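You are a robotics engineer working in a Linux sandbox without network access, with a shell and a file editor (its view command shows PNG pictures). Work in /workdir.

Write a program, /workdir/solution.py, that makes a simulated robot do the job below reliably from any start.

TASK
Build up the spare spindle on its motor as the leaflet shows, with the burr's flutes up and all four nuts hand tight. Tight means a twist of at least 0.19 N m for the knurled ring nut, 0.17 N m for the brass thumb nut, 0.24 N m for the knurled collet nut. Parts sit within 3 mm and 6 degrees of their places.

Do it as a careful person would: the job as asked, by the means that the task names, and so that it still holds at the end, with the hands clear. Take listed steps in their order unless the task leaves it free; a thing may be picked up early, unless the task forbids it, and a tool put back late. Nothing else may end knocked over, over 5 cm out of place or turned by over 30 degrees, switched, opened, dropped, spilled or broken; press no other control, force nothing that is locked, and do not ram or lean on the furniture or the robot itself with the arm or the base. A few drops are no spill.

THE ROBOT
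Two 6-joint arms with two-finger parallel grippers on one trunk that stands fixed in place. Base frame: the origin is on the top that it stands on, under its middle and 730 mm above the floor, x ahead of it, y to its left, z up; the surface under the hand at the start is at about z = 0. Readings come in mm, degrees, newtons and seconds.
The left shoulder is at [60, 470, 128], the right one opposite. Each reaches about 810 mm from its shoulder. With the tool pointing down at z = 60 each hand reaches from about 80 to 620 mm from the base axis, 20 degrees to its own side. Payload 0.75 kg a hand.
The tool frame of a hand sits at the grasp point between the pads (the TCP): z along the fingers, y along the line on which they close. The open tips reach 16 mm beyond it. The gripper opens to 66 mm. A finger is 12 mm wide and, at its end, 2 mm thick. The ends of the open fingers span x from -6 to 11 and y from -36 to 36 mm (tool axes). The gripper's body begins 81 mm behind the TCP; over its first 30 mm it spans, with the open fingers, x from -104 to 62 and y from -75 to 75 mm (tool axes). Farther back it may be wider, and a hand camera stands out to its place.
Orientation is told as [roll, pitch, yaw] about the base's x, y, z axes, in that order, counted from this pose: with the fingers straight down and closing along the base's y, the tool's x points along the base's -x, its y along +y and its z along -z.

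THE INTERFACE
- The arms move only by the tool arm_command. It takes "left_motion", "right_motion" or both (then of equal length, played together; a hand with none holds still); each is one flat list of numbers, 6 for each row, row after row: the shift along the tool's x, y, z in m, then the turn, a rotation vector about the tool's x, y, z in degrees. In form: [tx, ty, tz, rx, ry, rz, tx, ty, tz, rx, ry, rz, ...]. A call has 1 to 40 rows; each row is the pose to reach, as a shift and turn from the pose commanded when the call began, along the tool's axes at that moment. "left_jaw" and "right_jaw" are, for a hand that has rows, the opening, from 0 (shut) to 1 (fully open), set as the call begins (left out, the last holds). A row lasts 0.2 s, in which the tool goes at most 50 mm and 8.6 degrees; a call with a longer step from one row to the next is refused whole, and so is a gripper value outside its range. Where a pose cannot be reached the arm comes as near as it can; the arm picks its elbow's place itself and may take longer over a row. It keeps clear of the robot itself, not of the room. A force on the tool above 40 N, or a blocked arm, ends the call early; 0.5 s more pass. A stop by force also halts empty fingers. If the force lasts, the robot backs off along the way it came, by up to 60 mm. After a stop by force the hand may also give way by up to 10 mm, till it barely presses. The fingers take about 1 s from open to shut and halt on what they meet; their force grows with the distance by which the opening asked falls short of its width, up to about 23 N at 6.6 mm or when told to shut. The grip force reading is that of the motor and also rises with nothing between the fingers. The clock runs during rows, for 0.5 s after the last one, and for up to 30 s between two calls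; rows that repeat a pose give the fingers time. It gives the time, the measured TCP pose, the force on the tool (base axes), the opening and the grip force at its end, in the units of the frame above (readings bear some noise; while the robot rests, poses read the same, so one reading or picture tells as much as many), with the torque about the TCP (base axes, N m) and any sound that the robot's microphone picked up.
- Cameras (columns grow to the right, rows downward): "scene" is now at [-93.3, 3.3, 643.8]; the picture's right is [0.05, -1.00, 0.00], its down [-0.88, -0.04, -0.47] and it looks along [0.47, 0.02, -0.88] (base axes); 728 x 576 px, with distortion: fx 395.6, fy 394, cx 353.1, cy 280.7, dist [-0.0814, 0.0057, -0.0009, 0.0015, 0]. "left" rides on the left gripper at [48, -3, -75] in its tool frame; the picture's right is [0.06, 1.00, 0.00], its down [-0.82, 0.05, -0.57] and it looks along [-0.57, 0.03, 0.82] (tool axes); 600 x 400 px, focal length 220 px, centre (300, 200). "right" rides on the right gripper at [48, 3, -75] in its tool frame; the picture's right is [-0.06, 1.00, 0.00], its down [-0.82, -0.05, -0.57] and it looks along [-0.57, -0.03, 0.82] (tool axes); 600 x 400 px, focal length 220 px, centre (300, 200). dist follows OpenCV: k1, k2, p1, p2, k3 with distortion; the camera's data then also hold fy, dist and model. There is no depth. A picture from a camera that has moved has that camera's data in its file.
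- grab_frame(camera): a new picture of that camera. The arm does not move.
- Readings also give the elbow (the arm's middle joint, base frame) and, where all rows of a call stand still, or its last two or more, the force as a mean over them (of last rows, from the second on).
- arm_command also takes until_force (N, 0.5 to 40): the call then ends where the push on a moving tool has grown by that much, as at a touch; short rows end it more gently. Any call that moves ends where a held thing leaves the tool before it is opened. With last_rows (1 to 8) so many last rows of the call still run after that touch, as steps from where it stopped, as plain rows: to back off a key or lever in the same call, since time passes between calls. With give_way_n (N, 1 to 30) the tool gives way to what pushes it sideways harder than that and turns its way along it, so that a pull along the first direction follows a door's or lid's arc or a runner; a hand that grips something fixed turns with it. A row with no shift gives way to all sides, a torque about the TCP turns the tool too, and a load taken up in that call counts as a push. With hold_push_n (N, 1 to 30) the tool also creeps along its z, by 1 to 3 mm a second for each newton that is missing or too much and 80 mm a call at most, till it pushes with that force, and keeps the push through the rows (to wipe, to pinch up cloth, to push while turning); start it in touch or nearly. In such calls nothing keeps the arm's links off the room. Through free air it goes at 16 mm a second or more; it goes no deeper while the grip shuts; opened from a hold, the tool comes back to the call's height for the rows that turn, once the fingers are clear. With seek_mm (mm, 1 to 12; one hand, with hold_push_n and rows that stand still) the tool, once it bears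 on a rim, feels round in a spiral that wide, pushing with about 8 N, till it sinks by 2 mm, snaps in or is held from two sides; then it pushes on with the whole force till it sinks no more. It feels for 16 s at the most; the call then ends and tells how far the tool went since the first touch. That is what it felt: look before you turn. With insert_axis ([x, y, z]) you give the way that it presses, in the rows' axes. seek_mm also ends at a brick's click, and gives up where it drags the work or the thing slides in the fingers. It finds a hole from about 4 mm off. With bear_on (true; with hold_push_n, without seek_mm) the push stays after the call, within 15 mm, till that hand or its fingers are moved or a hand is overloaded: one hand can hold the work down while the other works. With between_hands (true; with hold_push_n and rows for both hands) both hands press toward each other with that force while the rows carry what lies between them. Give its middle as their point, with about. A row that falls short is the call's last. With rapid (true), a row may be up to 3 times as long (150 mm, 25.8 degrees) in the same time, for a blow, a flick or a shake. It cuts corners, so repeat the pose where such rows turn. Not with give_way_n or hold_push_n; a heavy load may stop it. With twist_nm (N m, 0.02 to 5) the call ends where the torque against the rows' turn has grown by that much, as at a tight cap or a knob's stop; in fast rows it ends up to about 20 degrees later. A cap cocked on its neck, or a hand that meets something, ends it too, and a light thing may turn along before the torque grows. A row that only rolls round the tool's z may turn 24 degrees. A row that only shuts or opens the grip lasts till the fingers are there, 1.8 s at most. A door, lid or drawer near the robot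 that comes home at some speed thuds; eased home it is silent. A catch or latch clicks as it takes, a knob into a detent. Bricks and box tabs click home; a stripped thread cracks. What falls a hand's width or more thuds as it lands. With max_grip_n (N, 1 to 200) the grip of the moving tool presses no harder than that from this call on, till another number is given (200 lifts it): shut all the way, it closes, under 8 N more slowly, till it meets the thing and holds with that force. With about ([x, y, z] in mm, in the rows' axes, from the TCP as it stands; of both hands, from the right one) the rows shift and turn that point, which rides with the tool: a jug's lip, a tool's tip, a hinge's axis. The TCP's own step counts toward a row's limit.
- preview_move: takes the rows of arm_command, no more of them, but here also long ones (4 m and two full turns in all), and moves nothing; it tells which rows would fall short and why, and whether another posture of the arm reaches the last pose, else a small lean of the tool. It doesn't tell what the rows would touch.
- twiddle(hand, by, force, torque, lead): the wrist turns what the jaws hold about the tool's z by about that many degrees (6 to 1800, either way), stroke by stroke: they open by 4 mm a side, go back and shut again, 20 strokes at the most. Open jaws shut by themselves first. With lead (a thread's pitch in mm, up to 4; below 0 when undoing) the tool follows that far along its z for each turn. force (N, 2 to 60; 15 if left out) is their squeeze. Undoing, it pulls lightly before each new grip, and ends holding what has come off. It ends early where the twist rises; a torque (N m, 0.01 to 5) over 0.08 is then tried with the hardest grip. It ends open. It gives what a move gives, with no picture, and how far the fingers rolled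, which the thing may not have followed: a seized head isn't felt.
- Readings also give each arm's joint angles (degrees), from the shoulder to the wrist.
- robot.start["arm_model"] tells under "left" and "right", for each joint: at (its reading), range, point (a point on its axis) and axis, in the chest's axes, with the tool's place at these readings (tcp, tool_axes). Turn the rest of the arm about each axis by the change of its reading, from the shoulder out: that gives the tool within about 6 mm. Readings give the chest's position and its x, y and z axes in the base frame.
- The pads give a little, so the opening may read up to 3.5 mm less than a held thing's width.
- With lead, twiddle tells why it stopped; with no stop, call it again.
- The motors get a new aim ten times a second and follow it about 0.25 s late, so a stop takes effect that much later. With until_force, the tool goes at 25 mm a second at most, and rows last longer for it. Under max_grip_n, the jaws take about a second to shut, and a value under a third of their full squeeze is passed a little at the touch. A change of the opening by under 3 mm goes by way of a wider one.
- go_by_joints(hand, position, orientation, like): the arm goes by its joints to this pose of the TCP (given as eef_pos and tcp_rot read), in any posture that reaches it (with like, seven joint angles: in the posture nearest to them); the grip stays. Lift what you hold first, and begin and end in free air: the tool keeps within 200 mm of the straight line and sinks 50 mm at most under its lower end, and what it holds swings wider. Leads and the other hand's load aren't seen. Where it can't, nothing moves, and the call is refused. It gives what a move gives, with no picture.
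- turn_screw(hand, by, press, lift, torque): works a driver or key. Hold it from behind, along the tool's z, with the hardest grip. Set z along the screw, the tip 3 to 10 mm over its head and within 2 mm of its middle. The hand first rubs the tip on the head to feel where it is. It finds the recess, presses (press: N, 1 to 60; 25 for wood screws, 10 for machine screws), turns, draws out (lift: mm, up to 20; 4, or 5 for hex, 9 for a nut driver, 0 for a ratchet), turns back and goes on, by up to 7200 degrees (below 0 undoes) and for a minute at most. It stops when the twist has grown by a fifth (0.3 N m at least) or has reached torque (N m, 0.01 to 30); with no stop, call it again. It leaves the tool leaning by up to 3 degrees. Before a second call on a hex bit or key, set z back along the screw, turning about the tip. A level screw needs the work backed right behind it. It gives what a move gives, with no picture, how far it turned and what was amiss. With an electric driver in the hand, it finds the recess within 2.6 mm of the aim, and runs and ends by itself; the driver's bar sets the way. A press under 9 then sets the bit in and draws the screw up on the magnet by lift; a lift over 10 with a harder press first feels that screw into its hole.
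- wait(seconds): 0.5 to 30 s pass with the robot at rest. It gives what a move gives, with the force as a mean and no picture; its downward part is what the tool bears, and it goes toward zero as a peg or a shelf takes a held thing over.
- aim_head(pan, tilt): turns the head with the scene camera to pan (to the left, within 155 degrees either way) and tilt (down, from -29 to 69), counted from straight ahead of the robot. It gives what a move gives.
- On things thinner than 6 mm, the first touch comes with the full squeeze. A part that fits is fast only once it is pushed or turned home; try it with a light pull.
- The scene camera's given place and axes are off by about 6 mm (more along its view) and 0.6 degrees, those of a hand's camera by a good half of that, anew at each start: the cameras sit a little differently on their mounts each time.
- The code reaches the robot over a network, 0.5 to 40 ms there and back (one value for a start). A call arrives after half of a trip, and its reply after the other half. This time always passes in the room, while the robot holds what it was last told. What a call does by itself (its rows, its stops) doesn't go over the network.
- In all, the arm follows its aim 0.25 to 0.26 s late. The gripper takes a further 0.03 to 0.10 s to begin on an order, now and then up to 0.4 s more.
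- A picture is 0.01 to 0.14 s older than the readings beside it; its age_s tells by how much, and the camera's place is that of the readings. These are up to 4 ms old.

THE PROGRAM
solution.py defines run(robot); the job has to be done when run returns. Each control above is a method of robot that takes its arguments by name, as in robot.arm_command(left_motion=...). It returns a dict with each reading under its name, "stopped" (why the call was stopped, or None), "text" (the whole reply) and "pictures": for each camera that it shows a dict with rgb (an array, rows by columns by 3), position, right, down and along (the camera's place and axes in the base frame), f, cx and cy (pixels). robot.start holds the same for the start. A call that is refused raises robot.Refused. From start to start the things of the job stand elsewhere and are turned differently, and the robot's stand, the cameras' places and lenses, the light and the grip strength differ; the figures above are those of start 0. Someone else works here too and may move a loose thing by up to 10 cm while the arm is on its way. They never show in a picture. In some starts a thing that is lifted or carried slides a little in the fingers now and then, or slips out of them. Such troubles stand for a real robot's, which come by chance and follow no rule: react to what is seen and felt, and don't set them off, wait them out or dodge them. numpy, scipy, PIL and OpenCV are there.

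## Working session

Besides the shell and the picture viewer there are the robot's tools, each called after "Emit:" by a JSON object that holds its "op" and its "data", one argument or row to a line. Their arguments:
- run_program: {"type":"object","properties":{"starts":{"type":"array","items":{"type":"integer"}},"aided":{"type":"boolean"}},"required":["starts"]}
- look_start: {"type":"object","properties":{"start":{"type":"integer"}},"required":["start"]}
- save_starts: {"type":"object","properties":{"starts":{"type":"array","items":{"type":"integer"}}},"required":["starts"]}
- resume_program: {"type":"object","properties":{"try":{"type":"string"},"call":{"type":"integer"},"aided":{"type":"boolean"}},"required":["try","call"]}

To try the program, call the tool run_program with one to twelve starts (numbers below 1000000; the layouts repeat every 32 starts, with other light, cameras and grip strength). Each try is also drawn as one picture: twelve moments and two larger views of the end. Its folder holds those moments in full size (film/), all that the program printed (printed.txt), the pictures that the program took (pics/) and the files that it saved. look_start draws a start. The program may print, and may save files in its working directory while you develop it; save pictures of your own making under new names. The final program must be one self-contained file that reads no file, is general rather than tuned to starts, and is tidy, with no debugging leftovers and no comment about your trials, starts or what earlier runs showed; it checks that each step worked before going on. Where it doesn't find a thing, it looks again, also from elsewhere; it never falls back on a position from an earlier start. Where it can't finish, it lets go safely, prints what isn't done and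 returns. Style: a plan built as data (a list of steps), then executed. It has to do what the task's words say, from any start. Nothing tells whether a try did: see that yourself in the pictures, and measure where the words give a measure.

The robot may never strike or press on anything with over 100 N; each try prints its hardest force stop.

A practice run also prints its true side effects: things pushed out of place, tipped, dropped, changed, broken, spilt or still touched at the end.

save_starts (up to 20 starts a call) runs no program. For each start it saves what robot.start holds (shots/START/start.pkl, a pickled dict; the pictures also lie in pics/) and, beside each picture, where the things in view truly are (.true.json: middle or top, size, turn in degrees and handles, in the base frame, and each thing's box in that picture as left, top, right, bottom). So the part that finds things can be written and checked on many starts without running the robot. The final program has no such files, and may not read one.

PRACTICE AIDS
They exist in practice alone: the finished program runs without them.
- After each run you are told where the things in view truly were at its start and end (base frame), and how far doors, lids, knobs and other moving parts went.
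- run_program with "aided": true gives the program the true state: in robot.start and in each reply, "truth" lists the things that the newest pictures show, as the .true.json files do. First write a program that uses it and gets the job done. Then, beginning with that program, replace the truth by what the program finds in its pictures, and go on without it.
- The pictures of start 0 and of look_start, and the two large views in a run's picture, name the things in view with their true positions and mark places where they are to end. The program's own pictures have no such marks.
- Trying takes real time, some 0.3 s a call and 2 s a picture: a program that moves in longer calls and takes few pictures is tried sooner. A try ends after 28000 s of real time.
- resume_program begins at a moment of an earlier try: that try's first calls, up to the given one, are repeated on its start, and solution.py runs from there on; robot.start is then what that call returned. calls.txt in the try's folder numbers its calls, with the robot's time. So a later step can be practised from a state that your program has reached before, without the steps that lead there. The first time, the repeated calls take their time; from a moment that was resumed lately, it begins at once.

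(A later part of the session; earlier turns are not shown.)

```bash
cd /workdir; cat dev/j_work.py
```

```text
from i_bench import *

# ---------------------------------------------------------------- handling parts

STROKE = 130.0            # the wrist rolls so far to either side when it turns a nut
PADS = shift(0, 0, TIP - 4)
MOUTH = 3.6               # a slim part that stalls less than this below a ledge may hang on its chamfer
DRAG = 0.1                # a nut that takes more twist than this, in N m, has met something
SPARE_TWIST = 0.015       # a nut has to bear so much more than counts as tight
MORE_TWIST = 0.07         # and it is given so much more, if the pads hold


@dataclass
class Thread:
    pitch: float
    home: float               # the height of the nut's foot when it is tight
    twist: float              # the least that counts as tight, in N m
    clear: float              # by which the fingertips stay above the nut's foot
    slack: float              # by which that may be missed
    at_once: bool = False     # the nut is held from above and turned before it is let go


@dataclass
class Step:
    kind: Kind
    place: Place
    thread: Thread = None
    snug: bool = False        # the nut is only run down and eased again, so that it doesn't tilt what it holds

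    @property
    def leans(self):
        return {0: 0.0} if self.thread and self.thread.at_once else EASY_LEANS

    def is_seated(self, part):
        if part is None or part.tilt > 6:
            return False
        x, y, z = carry(inv(self.place.pose()), part.T[:3, 3])
        return math.hypot(x, y) < 4 and (self.thread.home - self.place.seat if self.thread else 0) - 6 < z < 2.3


def fit_held(view, tool, load, covers, ledges=()):
    """The pose of a held part, which may have slid or turned between the pads, and the share of its edges found.

    If it stands on one of the ledges, that tells its distance better than the picture does.
    """
    body, into = Body(load.shape, tool @ load.T), inv(load.T) @ PADS
    slides, options = np.array([(x, 0, z) for x in range(-4, 5) for z in range(-8, 9)], float), []
    for pivot, spin in itertools.product(range(-32, 33, 4), (0,) if load.kind.round else range(-10, 11, 5)):
        held = Body(load.shape, tool @ PADS @ pose(ry(pivot)) @ inv(into) @ pose(rz(spin)))
        steps = slides @ (inv(tool) @ held.T)[:3, :3]
        scores = evidence(held, [view], covers, np.c_[steps, 0 * steps])
        scores = scores - abs(scores.max()) * (0.02 * norm(slides, axis=1) + 0.01 * abs(pivot) + 0.005 * abs(spin))
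        options.append((scores.max(), held.T @ shift(*steps[scores.argmax()])))
    fits = []
    for start, favour in ((body.T, 0.05), (max(options, key=lambda option: option[0])[1], 0.0)):
        x, _, z, _, pivot, _ = np.abs(between(PADS, inv(tool) @ start @ into))
        spread = spread_about(spread_of(0.5 + x / 2, 0.3, 0.7 + z / 2, 0.8, 1.5 + pivot, 1), into) + spread_of(0, 0, 0, 0, 0, 4)
        found = fit(body, [view], spread, covers, (3, 3, 2, 1.5, 1.5), start, 2)
        fits.append((found.share + favour - 0.006 * pivot, found, spread))
    log('   fits', *[(between(PADS, inv(tool) @ f.T @ into).round(1).tolist(), round(f.share, 2)) for _, f, _ in fits], round(view.share, 2))  # dev
    _, found, spread = max(fits, key=lambda entry: entry[0])
    T = found.T
    for ledge in ledges:
        if abs(T[2, 3] - ledge) < 6:
            doubt, rate = np.linalg.inv(0.3 * found.sharpness + np.linalg.inv(4 * spread)), np.r_[T[2, :3], 0, 0, 0]
            T = nudged(T, doubt @ rate * (ledge - 0.3 - T[2, 3]) / (rate @ doubt @ rate + 0.6 ** 2))
    return T, found.share


def seen_in_place(view, step, covers, least):
    """The part as a picture shows it at its place, on its seat or caught above it; None if it isn't there."""
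    place, options = step.place, []
    seats = np.linspace(step.thread.home if step.thread else place.seat, place.seat, 3 if step.thread else 1)
    for z in np.r_[seats, np.arange(place.seat + 4, place.top + 5, 6)]:
        spread = spread_of(0.75, 0.75, 1.25, 2, 2, 1.5) * (1 if z in seats else 6)
        found = fit(Body(step.kind.shape, place.pose(0, z)), [view], spread, covers, (4, 3, 2, 1.5, 1.5), spacing=2)
        options.append((found.share * (found.count > 15) + 0.1 * (z in seats), found.T))
    share, T = max(options, key=lambda option: option[0])
    log('  sits', round(options[0][0], 2), round(share, 2), T[:3, 3], round(angle(T[:3, 2], UP), 1))  # dev
    keep(view, 'after', bodies=[(step.kind.name, T)])  # dev
    return Part(step.kind, T, flat=False) if share > least else None


class Fitter(Bench):
    """Takes the parts and fits them."""

    def carry_out(self, step):
        """Does one step, over again where something goes amiss, until the part is known to be in its place."""
        step, tried, troubles = replace(step, place=replace(step.place, base=self.motor)), [], []
        log('==', step.kind.name, self.now())  # dev
        begun = next((part for part in self.built()[1:] if part.kind is step.kind and step.is_seated(part)), None)
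        if begun:
            begun.fitted = False
        while len(troubles) < 10:
            try:
                offered = begun or any(grip.place is step.place for grip in tried)
                part = offered and (self.look_again(step) if troubles else begun) or self.put_on(step, tried)
                if step.thread:
                    part = self.do_up(step, part)
                part.T, part.fitted = step.place.pose(0, step.thread and step.thread.home), True
                return
            except (Trouble, self.robot.Refused) as trouble:
                log('  TROUBLE', trouble, self.now())  # dev
                troubles.append(trouble)
                self.recover()
                if sum(isinstance(other, Hopeless) for other in troubles) > 1:
                    break
        raise Trouble(f"the {step.kind.name} could not be fitted ({troubles[-1]})")

    def put_on(self, step, tried):
        """Seats a part, by way of the bench where it first has to be taken another way round."""
        self.settle_motor()
        for _ in range(6):
            part, shunned = self.fetchable(step.kind, step.place.at), [grip.take for grip in tried]
            grip = plan_grip(part, step.place, step.leans, self.arms.values(), self.bodies(part), shunned)
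            if grip is None:
                part, grip = self.make_room(part, shunned)
            log('  grip', part.kind.name, grip.arm.hand, round(grip.cost, 1), 'lean', round(angle(grip.hold[:3, 2], -UP)), grip.hold[:3, 3], 'to', np.round(grip.place.at), round(grip.place.stance[2, 2]), grip.arm.joints(grip.take).round(), grip.arm.joints(grip.place.pose(grip.spin) @ inv(grip.hold)).round())  # dev
            tried.append(grip)
            self.take(part, grip)
            part = self.lower(grip.arm, grip.place, grip.spin)
            if grip.place is not step.place:
                self.let_go(grip.arm, part)
                continue
            if not (step.thread and step.thread.at_once and step.is_seated(part)):
                self.let_go(grip.arm, part)
                part = self.confirm(grip.arm, step, part)
            part.T = step.place.pose()
            return part
        raise Trouble(f"the {step.kind.name} cannot be taken the right way round")

    def make_room(self, part, shunned):
        """The nearest loose neighbour of a part that cannot be taken, and a grip that brings it to a free spot."""
        for other in sorted(self.loose(), key=lambda other: norm(other.middle - part.middle)):
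            if other is not part and norm(other.middle - part.middle) < 130 and (other := self.inspect(other)):
                places = self.parking(other.kind, self.bodies(other))
                if grip := choose_grip(other, places, self.arms.values(), self.bodies(other), ALL_LEANS | WIDE_LEANS, shunned):
                    return other, grip
        raise Hopeless(f"there is no way to take the {part.kind.name}")

    def parking(self, kind, bodies):
        places = standing_places(kind, self.arms.values(), bodies)
        for side in lying_places(kind, self.arms.values(), bodies) if kind is not SHIELD else ():
            side.cost = -3 if kind is BURR else 3
            places.append(side)
        return places

    # -- checking

    def confirm(self, arm, step, part):
        """Looks whether a part that has just been let go sits in its place; gives it as it is seen."""
        seen = seen_in_place(self.look(arm, at_motor=True), step, self.built(), 0.53)
        log('      ', true(self, part.kind, part.middle), self.now())  # dev
        self.forget(part)
        if seen is None:
            raise Lost(f"the {part.kind.name} is not on the motor")
        self.parts.append(seen)
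        if not step.is_seated(seen):
            raise Trouble(f"the {part.kind.name} does not sit right")
        return seen

    def look_again(self, step):
        """After a mishap: the part, if it sits in its place all the same."""
        there = Part(step.kind, step.place.pose())
        for arm in sorted(self.arms.values(), key=lambda arm: norm(there.middle - arm.foot[:3, 3])):
            noted = [part for part in self.loose(step.kind) if norm((part.middle - there.middle)[:2]) < 15]
            for view in self.look_at(arm, there.middle, heading(there.middle - arm.foot[:3, 3]), 30, 160, but=noted):
                seen = seen_in_place(view, step, self.built(), 0.55 if noted else 0.73)
                log('      ', true(self, there.kind, there.middle), self.now())  # dev
                self.parts = [part for part in self.parts if part not in noted] + [seen] * (seen is not None)
                return seen if step.is_seated(seen) else None
        return None

    # -- after a mishap

    def recover(self):
        """Brings the hands back to a known state: empty, open and in free air."""
        for arm in self.arms.values():
            with contextlib.suppress(Trouble):
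                if arm.load and arm.gap < arm.load.kind.width - 6:
                    arm.load = None
                if arm.load:
                    self.put_aside(arm)
                elif arm.jaw < JAW:
                    self.withdraw(arm)

    def put_aside(self, arm):
        kind = arm.load.kind
        self.lift(arm)
        way = best_put(arm, kind, arm.load.T, self.parking(kind, self.bodies()), Obstacles(self.bodies()))
        self.let_go(arm, self.lower(arm, *way[1:]) if way else Part(kind, arm.tool @ arm.load.T))

    def stand_clear(self):
        with contextlib.suppress(Trouble, self.robot.Refused):
            self.recover()
            self.rest()

    # -- taking

    def take(self, part, grip):
        arm, kind = grip.arm, part.kind
        self.go(arm, arm.joints(grip.take @ shift(z=-BACK_OFF)))
        view = self.look(arm)
        seen = refined(Part(kind, part.T, part.flat), [view], self.built(), 1.2, 2.0)
        log('  close', round(view.share, 2), between(part.T, seen.T), round(seen.share, 2), true(self, kind, part.middle))  # dev
        keep(view, 'close', bodies=[(kind.name, seen.T)])  # dev
        if seen.share < (0.38 if kind.width > 10 else 0.3):
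            self.forget(part)
            raise Lost(f"the {kind.name} is not where it was")
        turned = swing(part.T[:3, 2], seen.T[:3, 2]) if kind.round else seen.T[:3, :3] @ part.T[:3, :3].T
        take = shift(*seen.middle) @ pose(turned) @ shift(*-part.middle) @ grip.take
        part.T = seen.T
        if arm.glide(take @ shift(z=-9), jaw=grip.opening) or arm.glide(take, 4):
            raise Trouble(f"the hand met something on its way to the {kind.name}")
        arm.settle(take, 0.9, 2)
        log('  at', between(take, arm.tool), arm.force)  # dev
        arm.set_jaw(0, 2)
        log('  shut', arm.gap, between(take, arm.tool))  # dev
        if not arm.grips(kind):
            arm.set_jaw(grip.opening, 2)
            raise Trouble(f"the {kind.name} is not between the fingers")
        self.forget(part)
        arm.load = Part(kind, inv(arm.tool) @ take @ grip.hold)
        arm.load.T[1, 3] = grip.hold[1, 3]
        self.lift(arm)

    def lift(self, arm):
        """Draws the held part straight up, off the bench or off the motor."""
        foot = (arm.tool @ arm.load.T)[:3, 3]
        top = max(carry(body.T, body.shape.high)[2] for body in self.built())
        rise = top + 8 - foot[2] if norm(foot[:2] - self.motor.T[:2, 3]) < 8 else 0 if foot[2] > SHAFT_TOP else LIFT
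        while rise > 0 and joint_room(arm.rough_joints(shift(z=rise) @ arm.tool)) < 0:
            rise -= 3
        if rise > 0:
            arm.glide(shift(z=rise) @ arm.tool, 7)

    # -- putting

    def measure_held(self, arm, ledges=()):
        """Finds anew how the hand holds its part."""
        load = arm.load
        view = self.look(arm, between_fingers=load.kind.round)
        tool = view.camera @ inv(arm.mount)
        T, share = fit_held(view, tool, load, self.built(), ledges)
        log('   held foot', T[:3, 3], 'mid', carry(T, load.shape.middle), round(angle(T[:3, 2], UP), 1), true(self, load.kind, T[:3, 3]))  # dev
        keep(view, 'hand', bodies=[(load.kind.name, T)], prior=load.T, tool=tool)  # dev
        if share < 0.25 and not arm.grips(load.kind):
            arm.load = None
            raise Lost(f"the {load.kind.name} is not in the fingers")
        load.T = inv(tool) @ T

    def lower(self, arm, place, spin):
        """Brings the held part over a place and down to its seat, or as far as it goes; tells where it is."""
        load, planned = arm.load, arm.load.T
        self.go(arm, arm.joints(place.pose(spin, place.top + 18) @ inv(load.T)))
        self.measure_held(arm)
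        if norm(between(planned, load.T)) > 6:
            way = best_put(arm, load.kind, load.T, [place], Obstacles(self.bodies()))
            if way is None and place.ledges:
                raise Trouble(f"the {load.kind.name} has slid in the fingers")
            if way and abs(wrap(way[2] - spin)) > 12:
                spin = way[2]
            self.go(arm, arm.joints(place.pose(spin, place.top + 18) @ inv(load.T)))
            self.measure_held(arm)
        arm.glide(place.pose(spin, place.top + 11) @ inv(load.T), 5)
        slim = load.kind.width < 25
        for attempt in itertools.count():
            z = self.feel_down(arm, place, spin)
            doubtful = slim and attempt < 2 and any(ledge - z < MOUTH for ledge in place.ledges)
            if z < place.seat - 3 and place.ledges:
                self.measure_held(arm)
                x, y, z = (arm.tool @ load.T - place.pose(spin, 0))[:3, 3]
                if z < place.seat - 3.5 or math.hypot(x, y) > 3.5:
                    raise Trouble(f"the {load.kind.name} has missed its place")
            if z < place.seat + 2.2 and not doubtful:
                break
            if z < min(place.ledges, default=np.inf) - 6 and (slim or z < place.seat + 9 or attempt > 1):
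                break
            if attempt > 3 and z < place.top - 6:
                break
            if attempt > 3:
                raise Trouble(f"the {load.kind.name} does not go into its place")
            self.measure_held(arm, [ledge for ledge in place.ledges if slim and z > ledge - 1.3])
            z = (arm.tool @ load.T)[2, 3]
            if z < place.seat + 1.5 and not doubtful:
                break
            arm.glide(place.pose(spin, z + 4) @ inv(load.T), 3, free=False)
            arm.steer(carry(load.T, (0, 0, place.guide)), carry(place.pose(spin), (0, 0, place.guide))[:2])
            log('   peck', round((arm.tool @ load.T)[2, 3], 1))  # dev
        return Part(load.kind, arm.tool @ load.T)

    @staticmethod
    def feel_down(arm, place, spin):
        """Sinks the held part, in short steps wherever it may catch, till it bears on something; tells at what height."""
        guide, xy = carry(arm.load.T, (0, 0, place.guide)), carry(place.pose(spin), (0, 0, place.guide))[:2]
        z, stalls = (arm.tool @ arm.load.T)[2, 3], 0.0
        for _ in range(120):
            ledge = max([ledge for ledge in place.ledges if ledge < z + 4] + [place.seat])
            if z > ledge + 14 and not stalls:
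                arm.glide(place.pose(spin, ledge + 9) @ inv(arm.load.T), 5, free=False, until_force=8)
            else:
                depth = np.clip(z - place.seat + 1, 1.6, 2.5) + 1.5 * math.ceil(stalls)
                arm.glide(shift(z=-depth) @ arm.steered(guide, xy), free=z > place.top + 5)
            before, z = z, (arm.tool @ arm.load.T)[2, 3]
            log('   down', round(before - z, 1), carry(arm.tool, guide)[:2] - xy, round(z, 1), arm.force, round(angle((arm.tool @ arm.load.T)[:3, 2], UP), 1))  # dev
            stalls = stalls + (1 if arm.presses else 0.4) if before - z < 0.5 else 0
            in_mouth = any(0.9 < ledge - z < MOUTH for ledge in place.ledges) and arm.load.kind.width < 10
            if stalls > (0.9 if z < place.seat + 1.5 else 3.9 if in_mouth else 1.9) or z < place.seat - 4:
                break
        return z

    def let_go(self, arm, part):
        arm.load = None
        self.parts.append(part)
        arm.set_jaw(opening_for(part.kind), 2)
        self.withdraw(arm)

    def withdraw(self, arm):
        """Backs the empty hand away and opens it."""
        if arm.jaw == 0:
            arm.set_jaw(arm.gap + 8, 2)
        arm.glide(way_out(arm, arm.tool, 2 * round(arm.gap / 2), self.bodies()), 7, free=False)
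        arm.set_jaw(JAW, 2)

    # -- nuts

    def do_up(self, step, nut):
        """Turns a seated nut down till it is tight, or snug; gives it as it then sits."""
        if arm := next((arm for arm in self.arms.values() if arm.load), None):
            arm.load = None
            self.parts.append(nut)
        else:
            arm = self.reach_for_nut(step, nut)
        done = self.screw(arm, step, nut)
        counted_home = nut.T[2, 3] < step.thread.home + 1.8
        if done and step.snug:
            self.stroke(arm, step, nut, -STROKE)
        arm.set_jaw(nut.kind.width + 7)
        arm.roll(-arm.q[5])
        self.withdraw(arm)
        if counted_home:
            self.look(arm, at_motor=True)
        else:
            nut = self.confirm(arm, step, nut)
        log('      ', true(self, nut.kind, nut.middle), self.now())  # dev
        if not done or nut.T[2, 3] > step.thread.home + 2.5:
            raise Trouble(f"the {nut.kind.name} does not get tight")
        return nut

    def reach_for_nut(self, step, nut):
        """Brings the open hand that reaches best round a nut, pointing straight down."""
        def round_it(arm):
            at = step.place.pose(0, nut.T[2, 3] + step.thread.clear + TIP)[:3, 3]
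            return facing(heading(at - arm.foot[:3, 3]), 0, at)

        self.settle_motor()
        arm = min(self.arms.values(), key=lambda arm: strain(arm, round_it(arm)))
        self.go(arm, arm.joints(way_out(arm, round_it(arm), nut.kind.width + 12, self.bodies())))
        self.look(arm)
        arm.set_jaw(nut.kind.width + 12)
        if arm.glide(round_it(arm), 6):
            raise Trouble(f"the hand met something on its way to the {nut.kind.name}")
        return arm

    def screw(self, arm, step, nut):
        """Runs a nut down with the hand that stands round it, and tightens it; tells whether it bore the twist."""
        thread, eased = step.thread, 0
        if arm.jaw == 0 and angle(arm.tool[:3, 2], -UP) < 3:
            self.turn_nut(arm, step, nut, STROKE - arm.q[5], twist_nm=DRAG)
        for _ in range(round(180 * (step.place.seat - thread.home) / thread.pitch / STROKE) + 8):
            if self.stroke(arm, step, nut, 2 * STROKE, twist_nm=DRAG) is None:
                continue
            if not self.bears(arm, step, nut, 1.5 * DRAG if step.snug else thread.twist + SPARE_TWIST, 8):
                continue
            if nut.T[2, 3] > thread.home + 3 and eased < 1:
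                eased += 1
                self.stroke(arm, step, nut, -2 * STROKE)
                continue
            if step.snug:
                return True
            self.bears(arm, step, nut, thread.twist + MORE_TWIST, 3, 20)
            if self.bears(arm, step, nut, thread.twist + SPARE_TWIST, 4):
                return True
        return False

    def bears(self, arm, step, nut, twist, strokes, degrees=32):
        """Turns a nut on slowly, in short strokes, till it bears this twist almost at once; tells whether it did."""
        for k in range(strokes):
            bound_after = self.stroke(arm, step, nut, degrees, pace=4, twist_nm=twist)
            if bound_after is None and arm.twist < 0.7 * DRAG:
                break
            if bound_after is not None and bound_after < 12 + 3 * k:
                return True
        return False

    def stroke(self, arm, step, nut, degrees, **options):
        """Grips a nut anew, with the tool on its axis and the wrist rolled back as far as needed, and turns it."""
        arm.set_jaw(nut.kind.width + 7)
        back = np.clip(arm.q[5], max(-STROKE, -STROKE - degrees), min(STROKE, STROKE - degrees)) - arm.q[5]
        if abs(back) > 2:
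            arm.roll(back)
        arm.hover(step.place.pose(0, nut.T[2, 3] + step.thread.clear)[:3, 3], step.thread.slack)
        arm.set_jaw(0)
        if not arm.grips(nut.kind):
            self.forget(nut)
            raise Lost(f"the {nut.kind.name} is not between the fingers")
        return self.turn_nut(arm, step, nut, degrees, **options)

    @staticmethod
    def turn_nut(arm, step, nut, degrees, **options):
        """Turns the nut in the jaws, on or off; tells after how many degrees it bound, if it did."""
        began, thread = arm.q[5], step.thread
        stopped = arm.roll(degrees, **options)
        turned = arm.q[5] - began
        nut.T = step.place.pose(0, np.clip(nut.T[2, 3] - thread.pitch * turned / 360, thread.home, step.place.seat))
        log('  W', options.get('twist_nm', 0), 'STOP' if stopped else 'ran', round(turned), round(nut.T[2, 3], 1), (carry(arm.tool, (0, 0, TIP)) - nut.T[:3, 3]).round(1), arm.gap, arm.twist)  # dev
        return turned if stopped else None
```

```bash
cd /workdir; cat dev/i_bench.py; cat dev/runner.txt
```

```text
from h_grip import *

# ---------------------------------------------------------------- the bench

RESTS = {"left": np.array([-12.0, -35.0, 112.0, 0.0, 100.0, 0.0]), "right": np.array([12.0, -35.0, 112.0, 0.0, 100.0, 0.0])}
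GAZES = ((3, 55), (3, 65), (20, 50), (-15, 50))

# Views that cover the bench: (point looked at, azimuth, lean, distance).
SURVEY = {
    "left": (((0, 130, MAT), -65, -5, 330), ((-130, 200, 0), -100, -10, 260), ((40, 350, 0), -25, -10, 270),
             ((180, 220, 0), -35, 0, 250), ((150, 20, MAT), -75, 10, 250)),
    "right": (((0, -130, MAT), 65, -5, 330), ((-130, -190, 0), 100, -10, 250), ((10, -340, 0), 30, -10, 250),
              ((120, -230, MAT), 60, -10, 240), ((130, -60, MAT), 75, 10, 250))}
# The points on its own side that a hand looks at from close by when something is missing.
SWEEP = ((-110, 10), (-130, 160), (-110, 310), (20, 340), (150, 300), (20, 170), (150, 150), (150, 10))
CONVINCING = 22           # a score that no stray edges reach from close by


class Bench:
    """The robot, and what it knows of the things before it. Poses are told on the board, from the motor's place."""

    def __init__(self, robot):
        self.robot = robot
        self.motor, self.board = Body(MOTOR, np.eye(4)), Body(KIT_BOARD, np.eye(4))
        self.motor_pushed = False                 # since it was last seen from both sides
        self.leaflet, self.parts = [], []
        self.views, self.unclear = [], []         # pictures since a part was last moved, and what they leave open
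        self.phantoms = []                        # what seemed to be parts, but was none from close by
        motor = next((T for gaze in GAZES if (T := find_motor(head_view(robot, gaze))) is not None), None)
        if motor is None:
            raise Trouble("the motor is not in sight")
        stand = inv(pose(rz(heading(motor[:3, 0])), (*motor[:2, 3], 0)))
        self.fixtures = fixtures(stand)
        self.arms = {hand: Arm(robot, hand, stand) for hand in HANDS}

    def now(self): return max(arm.reply['time'] for arm in self.arms.values()), self.robot.n  # dev
    def bodies(self, *but):
        return [self.motor, self.board] + self.fixtures + self.leaflet + [part for part in self.parts if part not in but]

    def covers(self):
        """What may hide a loose part, other than loose parts."""
        return [self.motor, self.board] + self.fixtures[1:] + self.leaflet

    def backdrop(self):
        """What has edges that could pass for those of a part."""
        return [self.motor, self.board, Body(BOLT_HEADS, self.motor.T)] + self.leaflet[:1]

    def built(self):
        return [self.motor] + [part for part in self.parts if part.fitted]

    def loose(self, kind=None):
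        return [part for part in self.parts if not part.fitted and kind in (None, part.kind)]

    def forget(self, part):
        self.parts.remove(part)
        self.views, self.unclear = [], [part]

    # -- moving

    def go(self, arm, goal):
        """Takes an arm to a posture, with the other one out of its way."""
        if goal is not RESTS[arm.hand]:
            self.rest(arm)
        path = route(arm, goal, self.bodies(), 22 if len(arm.sights) > 1 else 50)
        arm.sag *= 0.4
        stopped = arm.follow(path + path[-1:] * 2, None if arm.load else JAW)
        if stopped:
            raise Trouble(f"the {arm.hand} arm was stopped on its way: {stopped}")

    def rest(self, *but):
        for arm in self.arms.values():
            if arm not in but and np.abs(arm.q - RESTS[arm.hand]).max() > 8:
                self.go(arm, RESTS[arm.hand])

    # -- looking

    def look(self, arm, between_fingers=False, at_motor=False):
        """A picture from a hand, placed by the motor and the board in it."""
        view = arm.snap()
        covers = self.parts + ([Body(arm.load.shape, arm.tool @ arm.load.T)] if arm.load else [])
        keep_look(self, arm, view, covers)  # dev
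        view.motor = self.motor_in(arm, view, covers) if at_motor else None
        if view.motor is not None and norm(between(self.motor.T, view.motor)) > 2.0:
            self.motor_pushed = True
            self.move_motor(view.motor)
        arm.sight(view, Body(Group(self.board, self.motor), np.eye(4)), covers)
        if between_fingers:
            view.unmask()
        view.discount(self.backdrop(), covers)
        return view

    def motor_in(self, arm, view, covers):
        """Where on the board a picture shows the motor, which the work may have pushed; None if it doesn't tell."""
        if len(arm.sights) < 6 or norm(view.eye - self.motor.middle) > 300:
            return None
        spread = 4 * arm.expected(view)[1]
        board = fit(self.board, [view], spread, covers + [self.motor], (3, 2, 1.5), spacing=4)
        if board.share < 0.75 or board.count < 90:
            return None
        motor, pushed = Body(MOTOR, board.T @ self.motor.T), spread_of(5, 5, 0.01, 0.01, 0.01, 3)
        spread = np.linalg.inv(np.linalg.inv(spread) + board.sharpness)
        steps = np.array([(x, y, 0, 0, 0, a) for x in range(-12, 13) for y in range(-12, 13) for a in range(-8, 9)])
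        afar = nudged(motor.T, steps[edge_scores(motor, [view], steps, covers, 6).argmax()])
        near, far = (fit(motor, [view], spread + pushed, covers, (3, 2, 1.5, 1.5), start, 4) for start in (motor.T, afar))
        found = far if far.share > near.share + 0.1 else near
        if found.count < 135 or found.share < 0.48:
            return None
        spread = spread + np.linalg.inv(0.3 * found.sharpness + np.linalg.inv(100 * (spread + pushed)))
        x, y, *_, yaw = pushed @ np.linalg.solve(pushed + spread, between(motor.T, found.T))
        return self.motor.T @ pose(rz(yaw), (x, y, 0))

    def move_motor(self, T):
        move = T @ inv(self.motor.T)
        for body in self.built():
            body.T = move @ body.T
        log('  MOTOR', between(np.eye(4), self.motor.T)[[0, 1, 5]], true(self, Kind('spindle motor', *[0] * 5), np.zeros(3)))  # dev

    def look_round_motor(self, height, lean):
        return [view for arm, swerve in itertools.product(self.arms.values(), (-30, 30))
                for view in self.look_at(arm, self.motor.T[:3, 3] + height * UP, heading(-arm.foot[:3, 3]) + swerve, lean, 210)]

    def settle_motor(self):
        """Finds the place of a motor that has been pushed, from both sides."""
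        views = self.look_round_motor(70, 25) if self.motor_pushed else []
        if steps := [between(self.motor.T, view.motor) for view in views if view.motor is not None]:
            self.move_motor(nudged(self.motor.T, np.mean(steps, 0)))
        self.motor_pushed = False

    def look_over(self, gaze):
        """Adds a picture from the head."""
        self.rest()
        view = head_view(self.robot, gaze)
        if (motor := find_motor(view)) is not None:
            view.camera = inv(motor) @ view.camera
            if not self.leaflet and (foot := find_leaflet(view)) is not None:
                self.leaflet = [Body(SHEET, foot @ SHEET_LEAN), Body(SHEET_FOOT, foot)]
            view.discount(self.backdrop())
            self.views.append(view)
            keep(view, 'head')  # dev

    def look_at(self, arm, target, azimuth, lean, distance, margin=24.0, but=()):
        """Adds a picture from a hand; none if the hand cannot get there."""
        goal = viewpoint(arm, np.array(target, float), self.bodies(*but), azimuth, lean, distance, margin if arm.sights else 70)
        if goal is None:
            return []
        try:
            self.go(arm, goal)
        except Trouble:
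            log('  NO VIEW', __import__('sys').exc_info()[1])  # dev
            return []
        self.views.append(self.look(arm, at_motor=target[2] > 60 and norm(target[:2]) < 60))
        keep(self.views[-1], 'survey' if distance > 235 else 'near', at=target)  # dev
        return self.views[-1:]

    def nearer_arm(self, point):
        return min(self.arms.values(), key=lambda arm: norm(point - arm.foot[:3, 3]))

    def survey(self, swerve=0):
        for hand in HANDS:
            for target, azimuth, lean, distance in SURVEY[hand]:
                self.look_at(self.arms[hand], target, azimuth + swerve, lean, distance, 30)

    def sweep(self, arm, swerve):
        side = np.sign(arm.foot[1, 3])
        for x, y in SWEEP:
            target = np.array([x, side * y, MAT])
            self.look_at(arm, target, heading(target - arm.foot[:3, 3]) + side * swerve, 10, 190, 40)

    def note_parts(self):
        found, self.unclear = search(self.views, self.covers(), self.parts, self.phantoms)
        self.parts += found
        log('  found', [(p.kind.name[-8:], p.middle.round().tolist(), round(p.tilt), round(p.share, 2)) for p in found], 'unclear', [(p.kind.name[-8:], p.middle.round().tolist(), round(p.score)) for p in self.unclear])  # dev

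    def take_stock(self):
        """Finds the leaflet and the parts."""
        for gaze in GAZES:
            if not self.leaflet:
                self.look_over(gaze)
        self.survey()
        self.fixtures = fixtures(np.mean([arm.foot @ inv(arm.shoulder) for arm in self.arms.values()], 0))
        self.note_parts()
        for kind in KINDS:
            with contextlib.suppress(Trouble):
                self.seek(kind, kind.count, (0,))

    def seek(self, kind, count, swerves=(0, -40)):
        """Looks further and further afield until so many loose parts of a kind are known."""
        def enough():
            self.note_parts()
            guesses = []
            for guess in self.unclear:
                if guess.kind is kind and all(norm(guess.middle - other.middle) > 20 for other in guesses):
                    guesses.append(guess)
            for guess in guesses[:3]:
                if len(self.loose(kind)) < count and not any(guess.meets(part) for part in self.parts):
                    self.inspect(guess)
            return len(self.loose(kind)) >= count

        if len(self.loose(kind)) >= count:
            return
        for last in [part for part in self.unclear if part.kind is kind and not self.views]:
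            arm = self.nearer_arm(last.middle)
            self.look_at(arm, last.middle, heading(last.middle - arm.foot[:3, 3]), -10, 300)
            if enough():
                return
        for gaze, swerve in zip(GAZES, swerves):
            if swerve or len(self.views) < 8:
                self.views, self.phantoms = [], [] if swerve else self.phantoms
                self.look_over(gaze)
                self.survey(swerve)
                self.parts = [part for part in self.parts if part.fitted]
            if enough():
                return
            for hand in reversed(HANDS):
                self.sweep(self.arms[hand], 35 + 1.5 * swerve)
                if enough():
                    return
            if part := self.fallen_on_motor(kind):
                self.parts.append(part)
                return
        raise Hopeless(f"the {kind.name} is nowhere to be seen")

    def fallen_on_motor(self, kind):
        """A part of this kind that lies somewhere on top of the motor, or None."""
        built, views = self.built(), self.look_round_motor(130, 5)
        for view in views:
            view.discount(built)
        options = [locate(kind, near, at[:2], 10, built, floor=at[2])
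                   for at in perches(built) if (near := nearest_views(views, at[:2], built, floor=at[2]))]
        log('  perched', *[(p.middle.round(), round(p.tilt), round(p.share, 2), round(p.score)) for p in sorted(options, key=lambda p: -p.score)[:3]], true(self, kind, np.array([0, 0, 150])))  # dev
        options = [part for part in options if part.share > 0.5 and part.score > CONVINCING and not any(map(part.meets, built))]
        return max(options, key=lambda part: part.score, default=None)

    def inspect(self, part):
        """Looks closely at a part, from two sides unless it plainly stands upright; None if it isn't there."""
        arm, views, found = self.nearer_arm(part.middle), [], part
        azimuth, covers = heading(part.middle - arm.foot[:3, 3]), self.covers() + [p for p in self.parts if p is not part]
        props = Obstacles([body for body in covers if body is not self.board])
        kinds = next(kinds for _, _, kinds in CLUES if part.kind in kinds)
        kinds = [kind for kind in kinds if kind is part.kind or sum(p.kind is kind for p in self.parts) < kind.count]
        for swerve, lean in ((0, 25), (80, 0), (-80, 0)):
            views += self.look_at(arm, found.middle, azimuth + swerve, lean, 115 + 1.5 * part.shape.radius, but=[part])
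            if views:
                askew = len(views) > 1 and found.share < SURE and props.distance(found.middle[None])[0] < found.shape.radius
                found = max((locate(kind, views, part.middle[:2], 8, covers, askew) for kind in kinds), key=lambda p: p.score)
                log('  inspect', found.kind.name, found.middle, round(angle(found.T[:3, 2], UP)), found.flat, round(found.share, 2), round(found.score), true(self, found.kind, found.middle))  # dev
                keep(views[-1], 'inspect', bodies=[(found.kind.name, found.T)])  # dev
                plain = found.flat and found.tilt < 3 and found.score > 2 * CONVINCING
                if found.share > SURE and found.score > CONVINCING and (plain or len(views) > 1) or found.score < 2:
                    break
        if found.share < 0.3 or found.score < (CONVINCING if len(views) < 3 else 0.8 * CONVINCING):
            if part in self.parts:
                self.forget(part)
            self.phantoms.append(part)
            return None
        self.parts = [other for other in self.parts if other is not part] + [found]
        return found

    def fetchable(self, kind, xy):
        """A loose part of this kind, just seen from close by; of two, the one that lies to the side of xy."""
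        self.seek(kind, 1)
        part = max(self.loose(kind), key=lambda part: part.middle[1] * np.sign(xy[1] + 0.5) + 1000 * (part.middle[2] > FLANGE))
        if part.middle[2] > FLANGE:
            return part
        found = self.inspect(part)
        if found is None or found.kind is not kind:
            raise Lost(f"the {kind.name} is not where it was")
        return found

_run=run
_init=Fitter.__init__
def _dev_init(s,robot):
    L=[t for t in robot.truth.values() if t['name']=='spindle motor']
    s.m=np.array(L[0]['centre'])*(1,1,0) if L else np.zeros(3)
    robot.last=getattr(robot.__dict__,'get')('last',[]);robot.fitter=s
    _init(s,robot)
Fitter.__init__=_dev_init
def run(robot):
    robot=Rec(robot)
    try: _run(robot)
    except Exception:
        import traceback;log(traceback.format_exc());print(traceback.format_exc()[-600:])
    log('END cpu',round(time.process_time()),robot.fitter.now())
```

View /tmp/m.png

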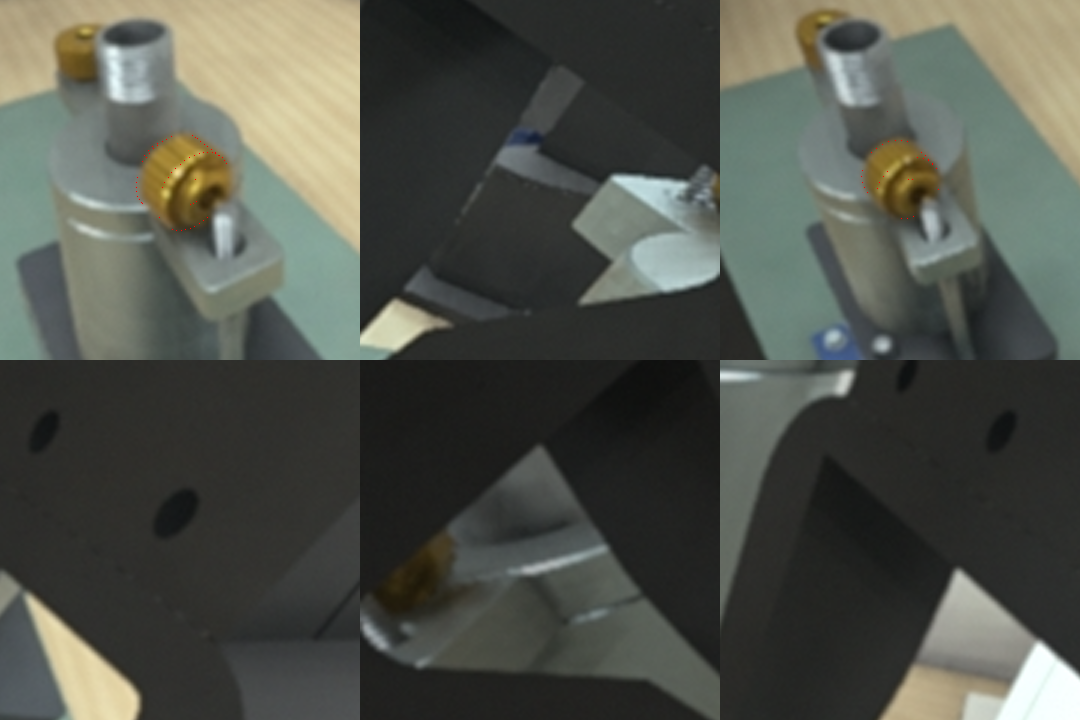

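```bash
cd /workdir; cat dev/g_find.py; cat dev/findtest2.py
```

```text
from f_plan import *

# ---------------------------------------------------------------- finding things


def head_view(robot, gaze):
    robot.aim_head(pan=gaze[0], tilt=gaze[1])
    picture = robot.grab_frame(camera="scene")["pictures"]["scene"]
    return View(picture, camera_of(picture))


def find_motor(view):
    """The motor's pose in the base frame, from a head picture placed in that frame; None if it isn't seen."""
    r, g, b = np.moveaxis(view.soft, 2, 0)
    blue = cv2.morphologyEx(((b > 1.35 * r + 4) & (b > 1.12 * g)).astype(np.uint8), cv2.MORPH_CLOSE, np.ones((9, 9)))
    _, _, stats, middles = cv2.connectedComponentsWithStats(blue)
    best = None
    for k in 1 + np.argsort(-stats[1:, cv2.CC_STAT_AREA])[:3]:
        body = Body(RIG, shift(*view.on_level(middles[k], 20)[:2]) @ shift(25))
        for size, swing_ in ((60, 12), (12, 3), (4, 1)):
            steps = np.array([(x, y, 0, 0, 0, a) for x in np.linspace(-size, size, 21)
                              for y in np.linspace(-size, size, 21) for a in np.linspace(-swing_, swing_, 9)])
            body.T = nudged(body.T, steps[edge_scores(body, [view], steps, spacing=6).argmax()])
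        found = fit(body, [view], spread_of(8, 8, 8, 0.7, 0.7, 2), reaches=(5, 4, 3, 2, 1.5))
        if best is None or found.share * found.count > best.share * best.count:
            best = found
    return best.T if best and best.share > 0.3 else None


def find_leaflet(view):
    """The pose of the leaflet's foot, behind the board, from the rim of its white sheet; None if it isn't seen."""
    points, out = SHEET.solids[0].outline(0, 0, 25)
    white, at = view.soft.min(2), np.array([190.0, 0.0, 0.0])
    for half, step, width in (((60, 420, 6), (6, 6, 2), 6), ((6, 6, 2), (1, 1, 0.25), 3)):
        tries = at + np.array(list(itertools.product(*(np.arange(-h, h + 0.1, s) for h, s in zip(half, step)))))
        poses = np.array([pose(rz(a), (x, y, 0)) @ SHEET_LEAN for x, y, a in tries])
        inner, outer = (view.read(white, view.project(np.einsum("mij,nj->mni", poses[:, :3, :3], points + side * out)
                                                      + poses[:, None, :3, 3])) for side in (-width, width))
        scores = np.clip((inner - outer) / 25, -0.5, 1).mean(1)
        at = tries[scores.argmax()]
    return pose(rz(at[2]), (*at[:2], 0)) @ shift(-2.5) if scores.max() > 0.45 else None


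def downhill(xy, radius):
    """The way down if there is a step in the ground within the radius, else None."""
    ways = level(np.arange(0, 360, 15))[:, :2]
    heights = ground(xy + ways * radius)
    return heading((heights.mean() - heights) @ ways) if np.ptp(heights) else None


def tipped(azimuth, tilt):
    return turn(level(azimuth + 90) * tilt)


def stances(kind, slope, askew):
    """The ways a part may rest, as (rotation, whether it rests flat): also down a slope, or askew on some other thing."""
    ends = (0,) if kind.either_way or kind in (SHIELD, BURR) else (0, 180)
    spins = [rz(a) for a in ((0,) if kind.round else range(0, 180, 12))]
    found = [(ry(end) @ spin, True) for end in ends for spin in spins]
    if kind is not SHIELD:
        found += [(tipped(a, kind.lying) @ rz(a + roll), True) for a in range(0, 180 if kind.either_way else 360, 15)
                  for roll in ((0,) if kind.round else (-15, 0, 15))]
    if askew or slope is not None:
        tilts = {SHIELD: (12,) if askew else (8,), HOUSING: (15,)}.get(kind, (15, 30, 48, 68))
        ways = (0,) if not kind.round else (0, -30, 30, 180, 150, 210) if kind.width < 20 else (0, -30, 30)
        found += [(tipped(azimuth, tilt) @ ry(end) @ spin, False) for tilt in tilts for end in ends for spin in spins
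                  for azimuth in (range(0, 360, 36) if askew else np.add(ways, slope))]
    return found


def resting_spread(part, shift_=3.0, turn_=6.0):
    """How far a part may be from where it is thought to rest; one that rests flat keeps its height and tilt."""
    tilt = 1.5 if 0.03 < abs(part.T[2, 2]) < 0.5 else 0.4
    spread = spread_of(shift_, shift_, 0.3, tilt, tilt, turn_) if part.flat else spread_of(*[shift_] * 3, *[turn_] * 3)
    return spread_about(spread, inv(part.T) @ pose(p=part.middle)) + spread_of(0, 0, 0, 0, 0, turn_)


def evidence(part, views, covers, steps=np.zeros((1, 6))):
    """How much the pictures speak for a part, at each of some nudges."""
    return edge_scores(part, views, steps, covers, 3.0, 0.2)


def standing_out(part, view):
    """By how much more its colour fills the part's outline than the band round it."""
    hull = carry(part.T, np.concatenate([solid.hull for solid in part.shape.solids]))
    inside, around = (view.outline(hull, grow) & view.open > 0 for grow in (0, 1 + round(4 * view.f / norm(view.eye - part.middle))))
    inside, around = (tints(view)[part.kind.colour][area].sum() / (area.sum() + 20) for area in (inside, around & ~inside))
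    return max(0.0, inside - 2 * around)


def refined(part, views, covers, shift_=3.0, turn_=6.0):
    """The part laid on the edges of the pictures, and scored by those that it meets and misses, and by its colour."""
    spread, start = resting_spread(part, shift_, turn_), part.T
    for size in (1.0, 0.1):
        steps = scatter(spread * size, 500)
        start = nudged(start, steps[edge_scores(Body(part.shape, start), views, steps, covers, 3.0).argmax()])
    found = fit(part, views, 2 * spread, covers, (3, 2, 1.5, 1.5), start)
    part.T, part.share = found.T, found.share
    colours = [standing_out(part, view) for view in views if view.shows(part.middle[None], covers)[0]]
    part.score = found.count * (found.share - 0.35 + 0.04 * part.flat) + 10 * len(colours) * min(colours, default=0)
    return part


def locate(kind, views, xy, radius, covers, askew=False, floor=0.0):
    """The likeliest pose of a part of this kind near xy; the views come with the best one first."""
    span = np.arange(-radius, radius + 0.1, max(1.5, radius / 8))
    grid = np.array([(x, y, z) for x in span for y in span for z in (0, -4, 4)])
    slope, rough = None if floor else downhill(xy, kind.shape.radius + 5), []
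    for R, flat in stances(kind, slope, askew):
        part = Part(kind, rested(kind.shape, R, xy, floor))
        ways = grid[::3] if flat else grid
        if flat:
            ways = np.c_[ways[:, :2], ground(xy + ways[:, :2], floor) - carry(part.T, kind.shape.skin(4)[0])[:, 2].min()]
        scores = evidence(part, views[:3], (), np.c_[ways @ R, np.zeros_like(ways)])
        rough.append((scores.max(), shift(*ways[scores.argmax()]) @ part.T, flat))
    rough.sort(key=lambda entry: -entry[0])
    chosen = [(shift(*BURR_HOLE, MAT), False)] if kind is BURR and norm(np.subtract(xy, BURR_HOLE)) < radius + 15 else []
    for _, T, flat in rough:
        if all(angle(T[:3, 2], S[:3, 2]) > 25 or not kind.round and angle(T[:3, 0], S[:3, 0]) > 15 for S, _ in chosen):
            if len(chosen) < (6 if flat and abs(T[2, 2]) > 0.99 else 4):
                chosen.append((T, flat))
    near = np.array(list(itertools.product(*np.linspace(kind.shape.low - 8, kind.shape.high + 8, 4).T)))
    near = carry(chosen[0][0], near)
    covers = [body for body in covers if any(view.shows(near, [body]).sum() < view.shows(near).sum() for view in views)]
    best = max((refined(Part(kind, T, flat), views, covers) for T, flat in chosen), key=lambda part: part.score)
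    if best.flat and best.share < SURE and (askew or slope is not None):
        best = max(best, refined(Part(kind, best.T, False), views, covers), key=lambda part: part.score)
    return best


def perches(bodies):
    """Points on the level tops of these bodies where a part that was dropped may stay."""
    obstacles, found = Obstacles(bodies), []
    for body in bodies:
        points, normals = body.shape.skin(6)
        points = carry(body.T, points[normals[:, 2] > 0.9])
        for point in points[(points[:, 2] > FLANGE - 1) & (obstacles.distance(points + 5 * UP) > 4.5)]:
            if all(norm((point - other) * (1, 1, 5)) > 15 for other in found):
                found.append(point)
    return found


CELL = 3.0
FIELD = np.stack(np.meshgrid(np.arange(-321, 340, CELL), np.arange(-522, 520, CELL), indexing="ij"), -1)
PLACES = np.dstack([FIELD, ground(FIELD.reshape(-1, 2)).reshape(FIELD.shape[:2])])

# In this order the parts are looked for: the colour that gives them away, and the size of the patch that it makes.
CLUES = (("red", 20, (BEARING,)), ("blue", 18, (RING_NUT,)), ("orange", 17, (DUST_RING,)), ("purple", 5, (BURR,)),
         ("brass", 15, (SPACER, THUMB_NUT)), ("black", 38, (SHIELD,)), ("odd", 30, (HOUSING,)),
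         ("odd", 8, (COLLET_NUT, COLLET, DOWEL)), ("upright", 0, (DOWEL,)))
SURE = 0.62               # a share of its edges that leaves little doubt about a part


@functools.lru_cache(24)
def tints(view):
    """Masks of the colours that the parts have; the green mat serves to judge them."""
    soft, mat = view.soft, PLACES[::4, ::4][PLACES[::4, ::4, 2] == MAT]
    mat = mat[view.shows(mat + UP, [Body(RIG, np.eye(4))])]
    green = np.median(view.read(soft, view.project(mat)), 0) if len(mat) > 40 else (130, 150, 135)
    r, g, b = np.moveaxis(np.log(soft / np.float32(green) + 0.03), 2, 0)
    red, blue, light = r - g, b - g, (r + g + b) / 3
    steel = (red > 0.045) & (red < 0.19) & (blue > 0.01) & (blue < 0.17)
    edgy = cv2.morphologyEx((norm(view.grain, axis=2) > 0.3).astype(np.uint8), cv2.MORPH_CLOSE, np.ones((5, 5))) > 0
    return {"blue": (red < -0.12) & (blue > 0.3), "orange": (red > 0.42) & (blue < -0.2) & (blue > -1.15 * red),
            "brass": (blue < -0.38) & (blue < -1.3 * red), "red": (red > 0.38) & (np.abs(blue) < 0.14),
            "purple": (red > 0.25) & (blue > 0.2), "black": steel & (light < -0.3), "steel": steel & (light > -0.45),
            "odd": steel & (soft.max(2) < 245) | edgy}


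def bare(view, bodies):
    """A mask of where the picture should show nothing but the table, the mat and unknown things."""
    free = view.open & view.outline(np.r_[PLACES[::13, ::15], PLACES[::13, ::15] + 30 * UP].reshape(-1, 3))
    for body, solid in ((body, solid) for body in bodies for solid in body.shape.solids):
        if solid is not BOARD:
            free &= 1 - view.outline(carry(body.T, solid.hull), 4)
    rims = view.project(np.concatenate([BOARD.outline(BOARD.r, z, 1.0)[0] for z in (0, MAT / 2, MAT)]))
    u, v = rims[(rims > 0).all(1) & (rims < view.size - 1).all(1)].round().astype(int).T
    lines = np.zeros_like(free)
    lines[v, u] = 1
    return free & (1 - cv2.dilate(lines, np.ones((7, 7))))


def spots(views, bodies, colour, radius, count):
    """The places where most views agree on an unknown patch of this colour and size, the clearest first."""
    tally, seen = np.zeros((2, 2, *FIELD.shape[:2]))
    for view in views:
        free, near = bare(view, bodies), np.minimum(view.f / norm(PLACES - view.eye, axis=2), 1.0)
        for k, height in enumerate((5, 20)):
            uv = view.project(PLACES + height * UP)
            seen[k] += near * view.read(free, uv)
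            tally[k] += near * view.read(free & tints(view)[colour], uv)
    disc = cv2.getStructuringElement(cv2.MORPH_ELLIPSE, (2 * round(radius / CELL) + 1,) * 2).astype(float)
    votes = cv2.filter2D((tally / (seen + 0.2)).max(0), -1, disc / disc.sum(), borderType=cv2.BORDER_CONSTANT)
    found = []
    while len(found) < count and votes.max() > (0.25 if colour == "odd" else 0.04):
        found.append(FIELD.reshape(-1, 2)[votes.argmax()])
        votes[norm(FIELD - found[-1], axis=2) < radius + 16] = 0
    return found


def nearest_views(views, xy, covers, count=4, floor=0.0):
    """The views that show a place best."""
    points = np.r_[xy, ground(np.array([xy]), floor)] + np.array([(9, 0, 8), (-9, 0, 8), (0, 9, 8), (0, -9, 8), (0, 0, 20)])
    merits = [view.shows(points, covers).mean() * view.f / norm(view.eye - points[-1]) for view in views]
    return [views[k] for k in np.argsort(merits)[::-1][:count] if merits[k] > 0.3 * max(merits)]


def comb(kind, views, bodies, count):
    """The places where the edges of the pictures best suit a slim part that stands upright."""
    offsets = np.array(list(itertools.product(np.arange(-12, 12, 1.5), repeat=2)))
    obstacles, found = Obstacles(bodies), []
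    for block in FIELD[8::16, 8::16].reshape(-1, 2):
        near = nearest_views(views, block, bodies[:1], 5)
        for xy in block + list(itertools.product((-12, 12), repeat=2)) if near else ():
            feet = np.c_[xy + offsets, ground(xy + offsets)]
            feet = feet[obstacles.distance(feet + 8 * UP) > kind.width / 2]
            if len(feet):
                scores = evidence(Part(kind, shift(*xy, MAT)), near, (), np.c_[feet - (*xy, MAT), 0 * feet])
                found.append((scores.max(), feet[scores.argmax(), :2]))
    chosen = []
    for score, xy in sorted(found, key=lambda entry: -entry[0]):
        if score > 0 and len(chosen) < count and all(norm(xy - other) > 12 for other in chosen):
            chosen.append(xy)
    return chosen


def suspects(views, bodies, colour, radius, count, vain):
    """Places that are worth trying for parts of this colour, other than those that were tried in vain."""
    count += 3 if colour in ("odd", "upright") else 1
    if colour == "upright":
        places = comb(DOWEL, views, bodies, count + len(vain))
    else:
        places = spots(views, bodies, colour, radius, count + len(vain))
    places = [xy for xy in places if all(norm(xy - other) > 12 for other in vain)]
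    return [np.array(BURR_HOLE, float)] * (colour == "purple") + places[:count]


def search(views, covers, known, phantoms=()):
    """The parts of the kit that these pictures show, besides the known ones; and places that need a closer look."""
    parts, unclear = list(known), []
    for colour, radius, kinds in CLUES:
        lacking = {kind: kind.count - sum(part.kind is kind for part in parts) for kind in kinds}
        count, options = sum(lacking.values()), []
        vain = [part.middle[:2] for part in phantoms if part.kind in kinds]
        for xy in suspects(views, covers + parts, colour, radius, count, vain) if count else ():
            sure = [part for part in options if part.share > SURE]
            if len(sure) >= count and len(kinds) == 1:
                break
            if not any(norm(part.middle[:2] - xy) < part.shape.radius + 6 for part in sure):
                if near := nearest_views(views, xy, covers):
                    options += [locate(kind, near, xy, 7 + radius / 2, covers + parts) for kind in kinds if lacking[kind]]
        for part in sorted(options, key=lambda part: -part.score):
            if lacking[part.kind] and not any(part.meets(other) for other in parts) and all(
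                    norm(part.middle[:2] - xy) > 12 for xy in vain):
                if part.share > 0.42 and part.score > 18:
                    lacking[part.kind] -= 1
                    parts.append(part)
                elif part.score > 0:
                    unclear.append(part)
    return parts[len(known):], sorted(unclear, key=lambda part: -part.score)
import sys,os;sys.path.insert(0,os.environ.get('SRC','/workdir/dev'));os.chdir('/tmp')
from devtools import *
from truth import things
K={k.name:k for k in KINDS}
def survey_views(run):
    V=[]
    with open(f'/workdir/runs/{run}/views.pkl','rb') as f:
        while len(V)<14:
            d=pickle.load(f)
            if d['tag'] not in('head','survey'):break
            v=View(dict(rgb=cv2.imdecode(d['rgb'],1),f=d['f'],cx=d['centre'][0]+.5,cy=d['centre'][1]+.5),d['camera']);v.open=cv2.imdecode(d['open'],0);v.tag=d['tag'];V.append(v)
    return V
for r in sys.argv[1:]:
    V=survey_views(r);T,m=things(int(r.split('start')[1])%32);L=find_leaflet([v for v in V if v.tag=='head'][-1])
    B=[Body(MOTOR,np.eye(4)),Body(KIT_BOARD,np.eye(4))]+fixtures(shift(-m[0],-m[1]))[1:]+[Body(SHEET,L@SHEET_LEAN),Body(SHEET_FOOT,L)]
    for v in V:v.discount([Body(BOLT_HEADS,np.eye(4))],B[:1])
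    t=time.time();P,U=search(V,B,[]);out=f'{r} {time.time()-t:.0f}s {len(P)} minscore {min(p.score for p in P):.0f}'
    for t in T:
        if t['name'] not in K:continue
        k=K[t['name']];C=[p for p in P if p.kind is k and norm((p.middle-t['p'])[:2])<15]
        if not C:out+=f" | MISSED {k.name[-8:]} {t['p'].round()} {t['tilt']} unclear#{[i for i,u in enumerate([u for u in U if u.kind is k]) if norm((u.middle-t['p'])[:2])<15]}";continue
        p=C[0];P.remove(p);tilt=angle(p.T[:3,2],UP);tt=t['tilt']
        if k.either_way:tilt,tt=min(tilt,180-tilt),min(tt,180-tt)
        if abs(tilt-tt)>15 or norm((p.middle-t['p'])[:2])>5:out+=f" | off {k.name[-8:]} {tt}->{tilt:.0f} {(p.middle-t['p']).round()}"
    for p in P:out+=f' | FALSE {p.kind.name[-8:]} {p.middle.round()} {p.tilt:.0f} {p.share:.2f} {p.score:.0f}'
    print(out,flush=True)
```

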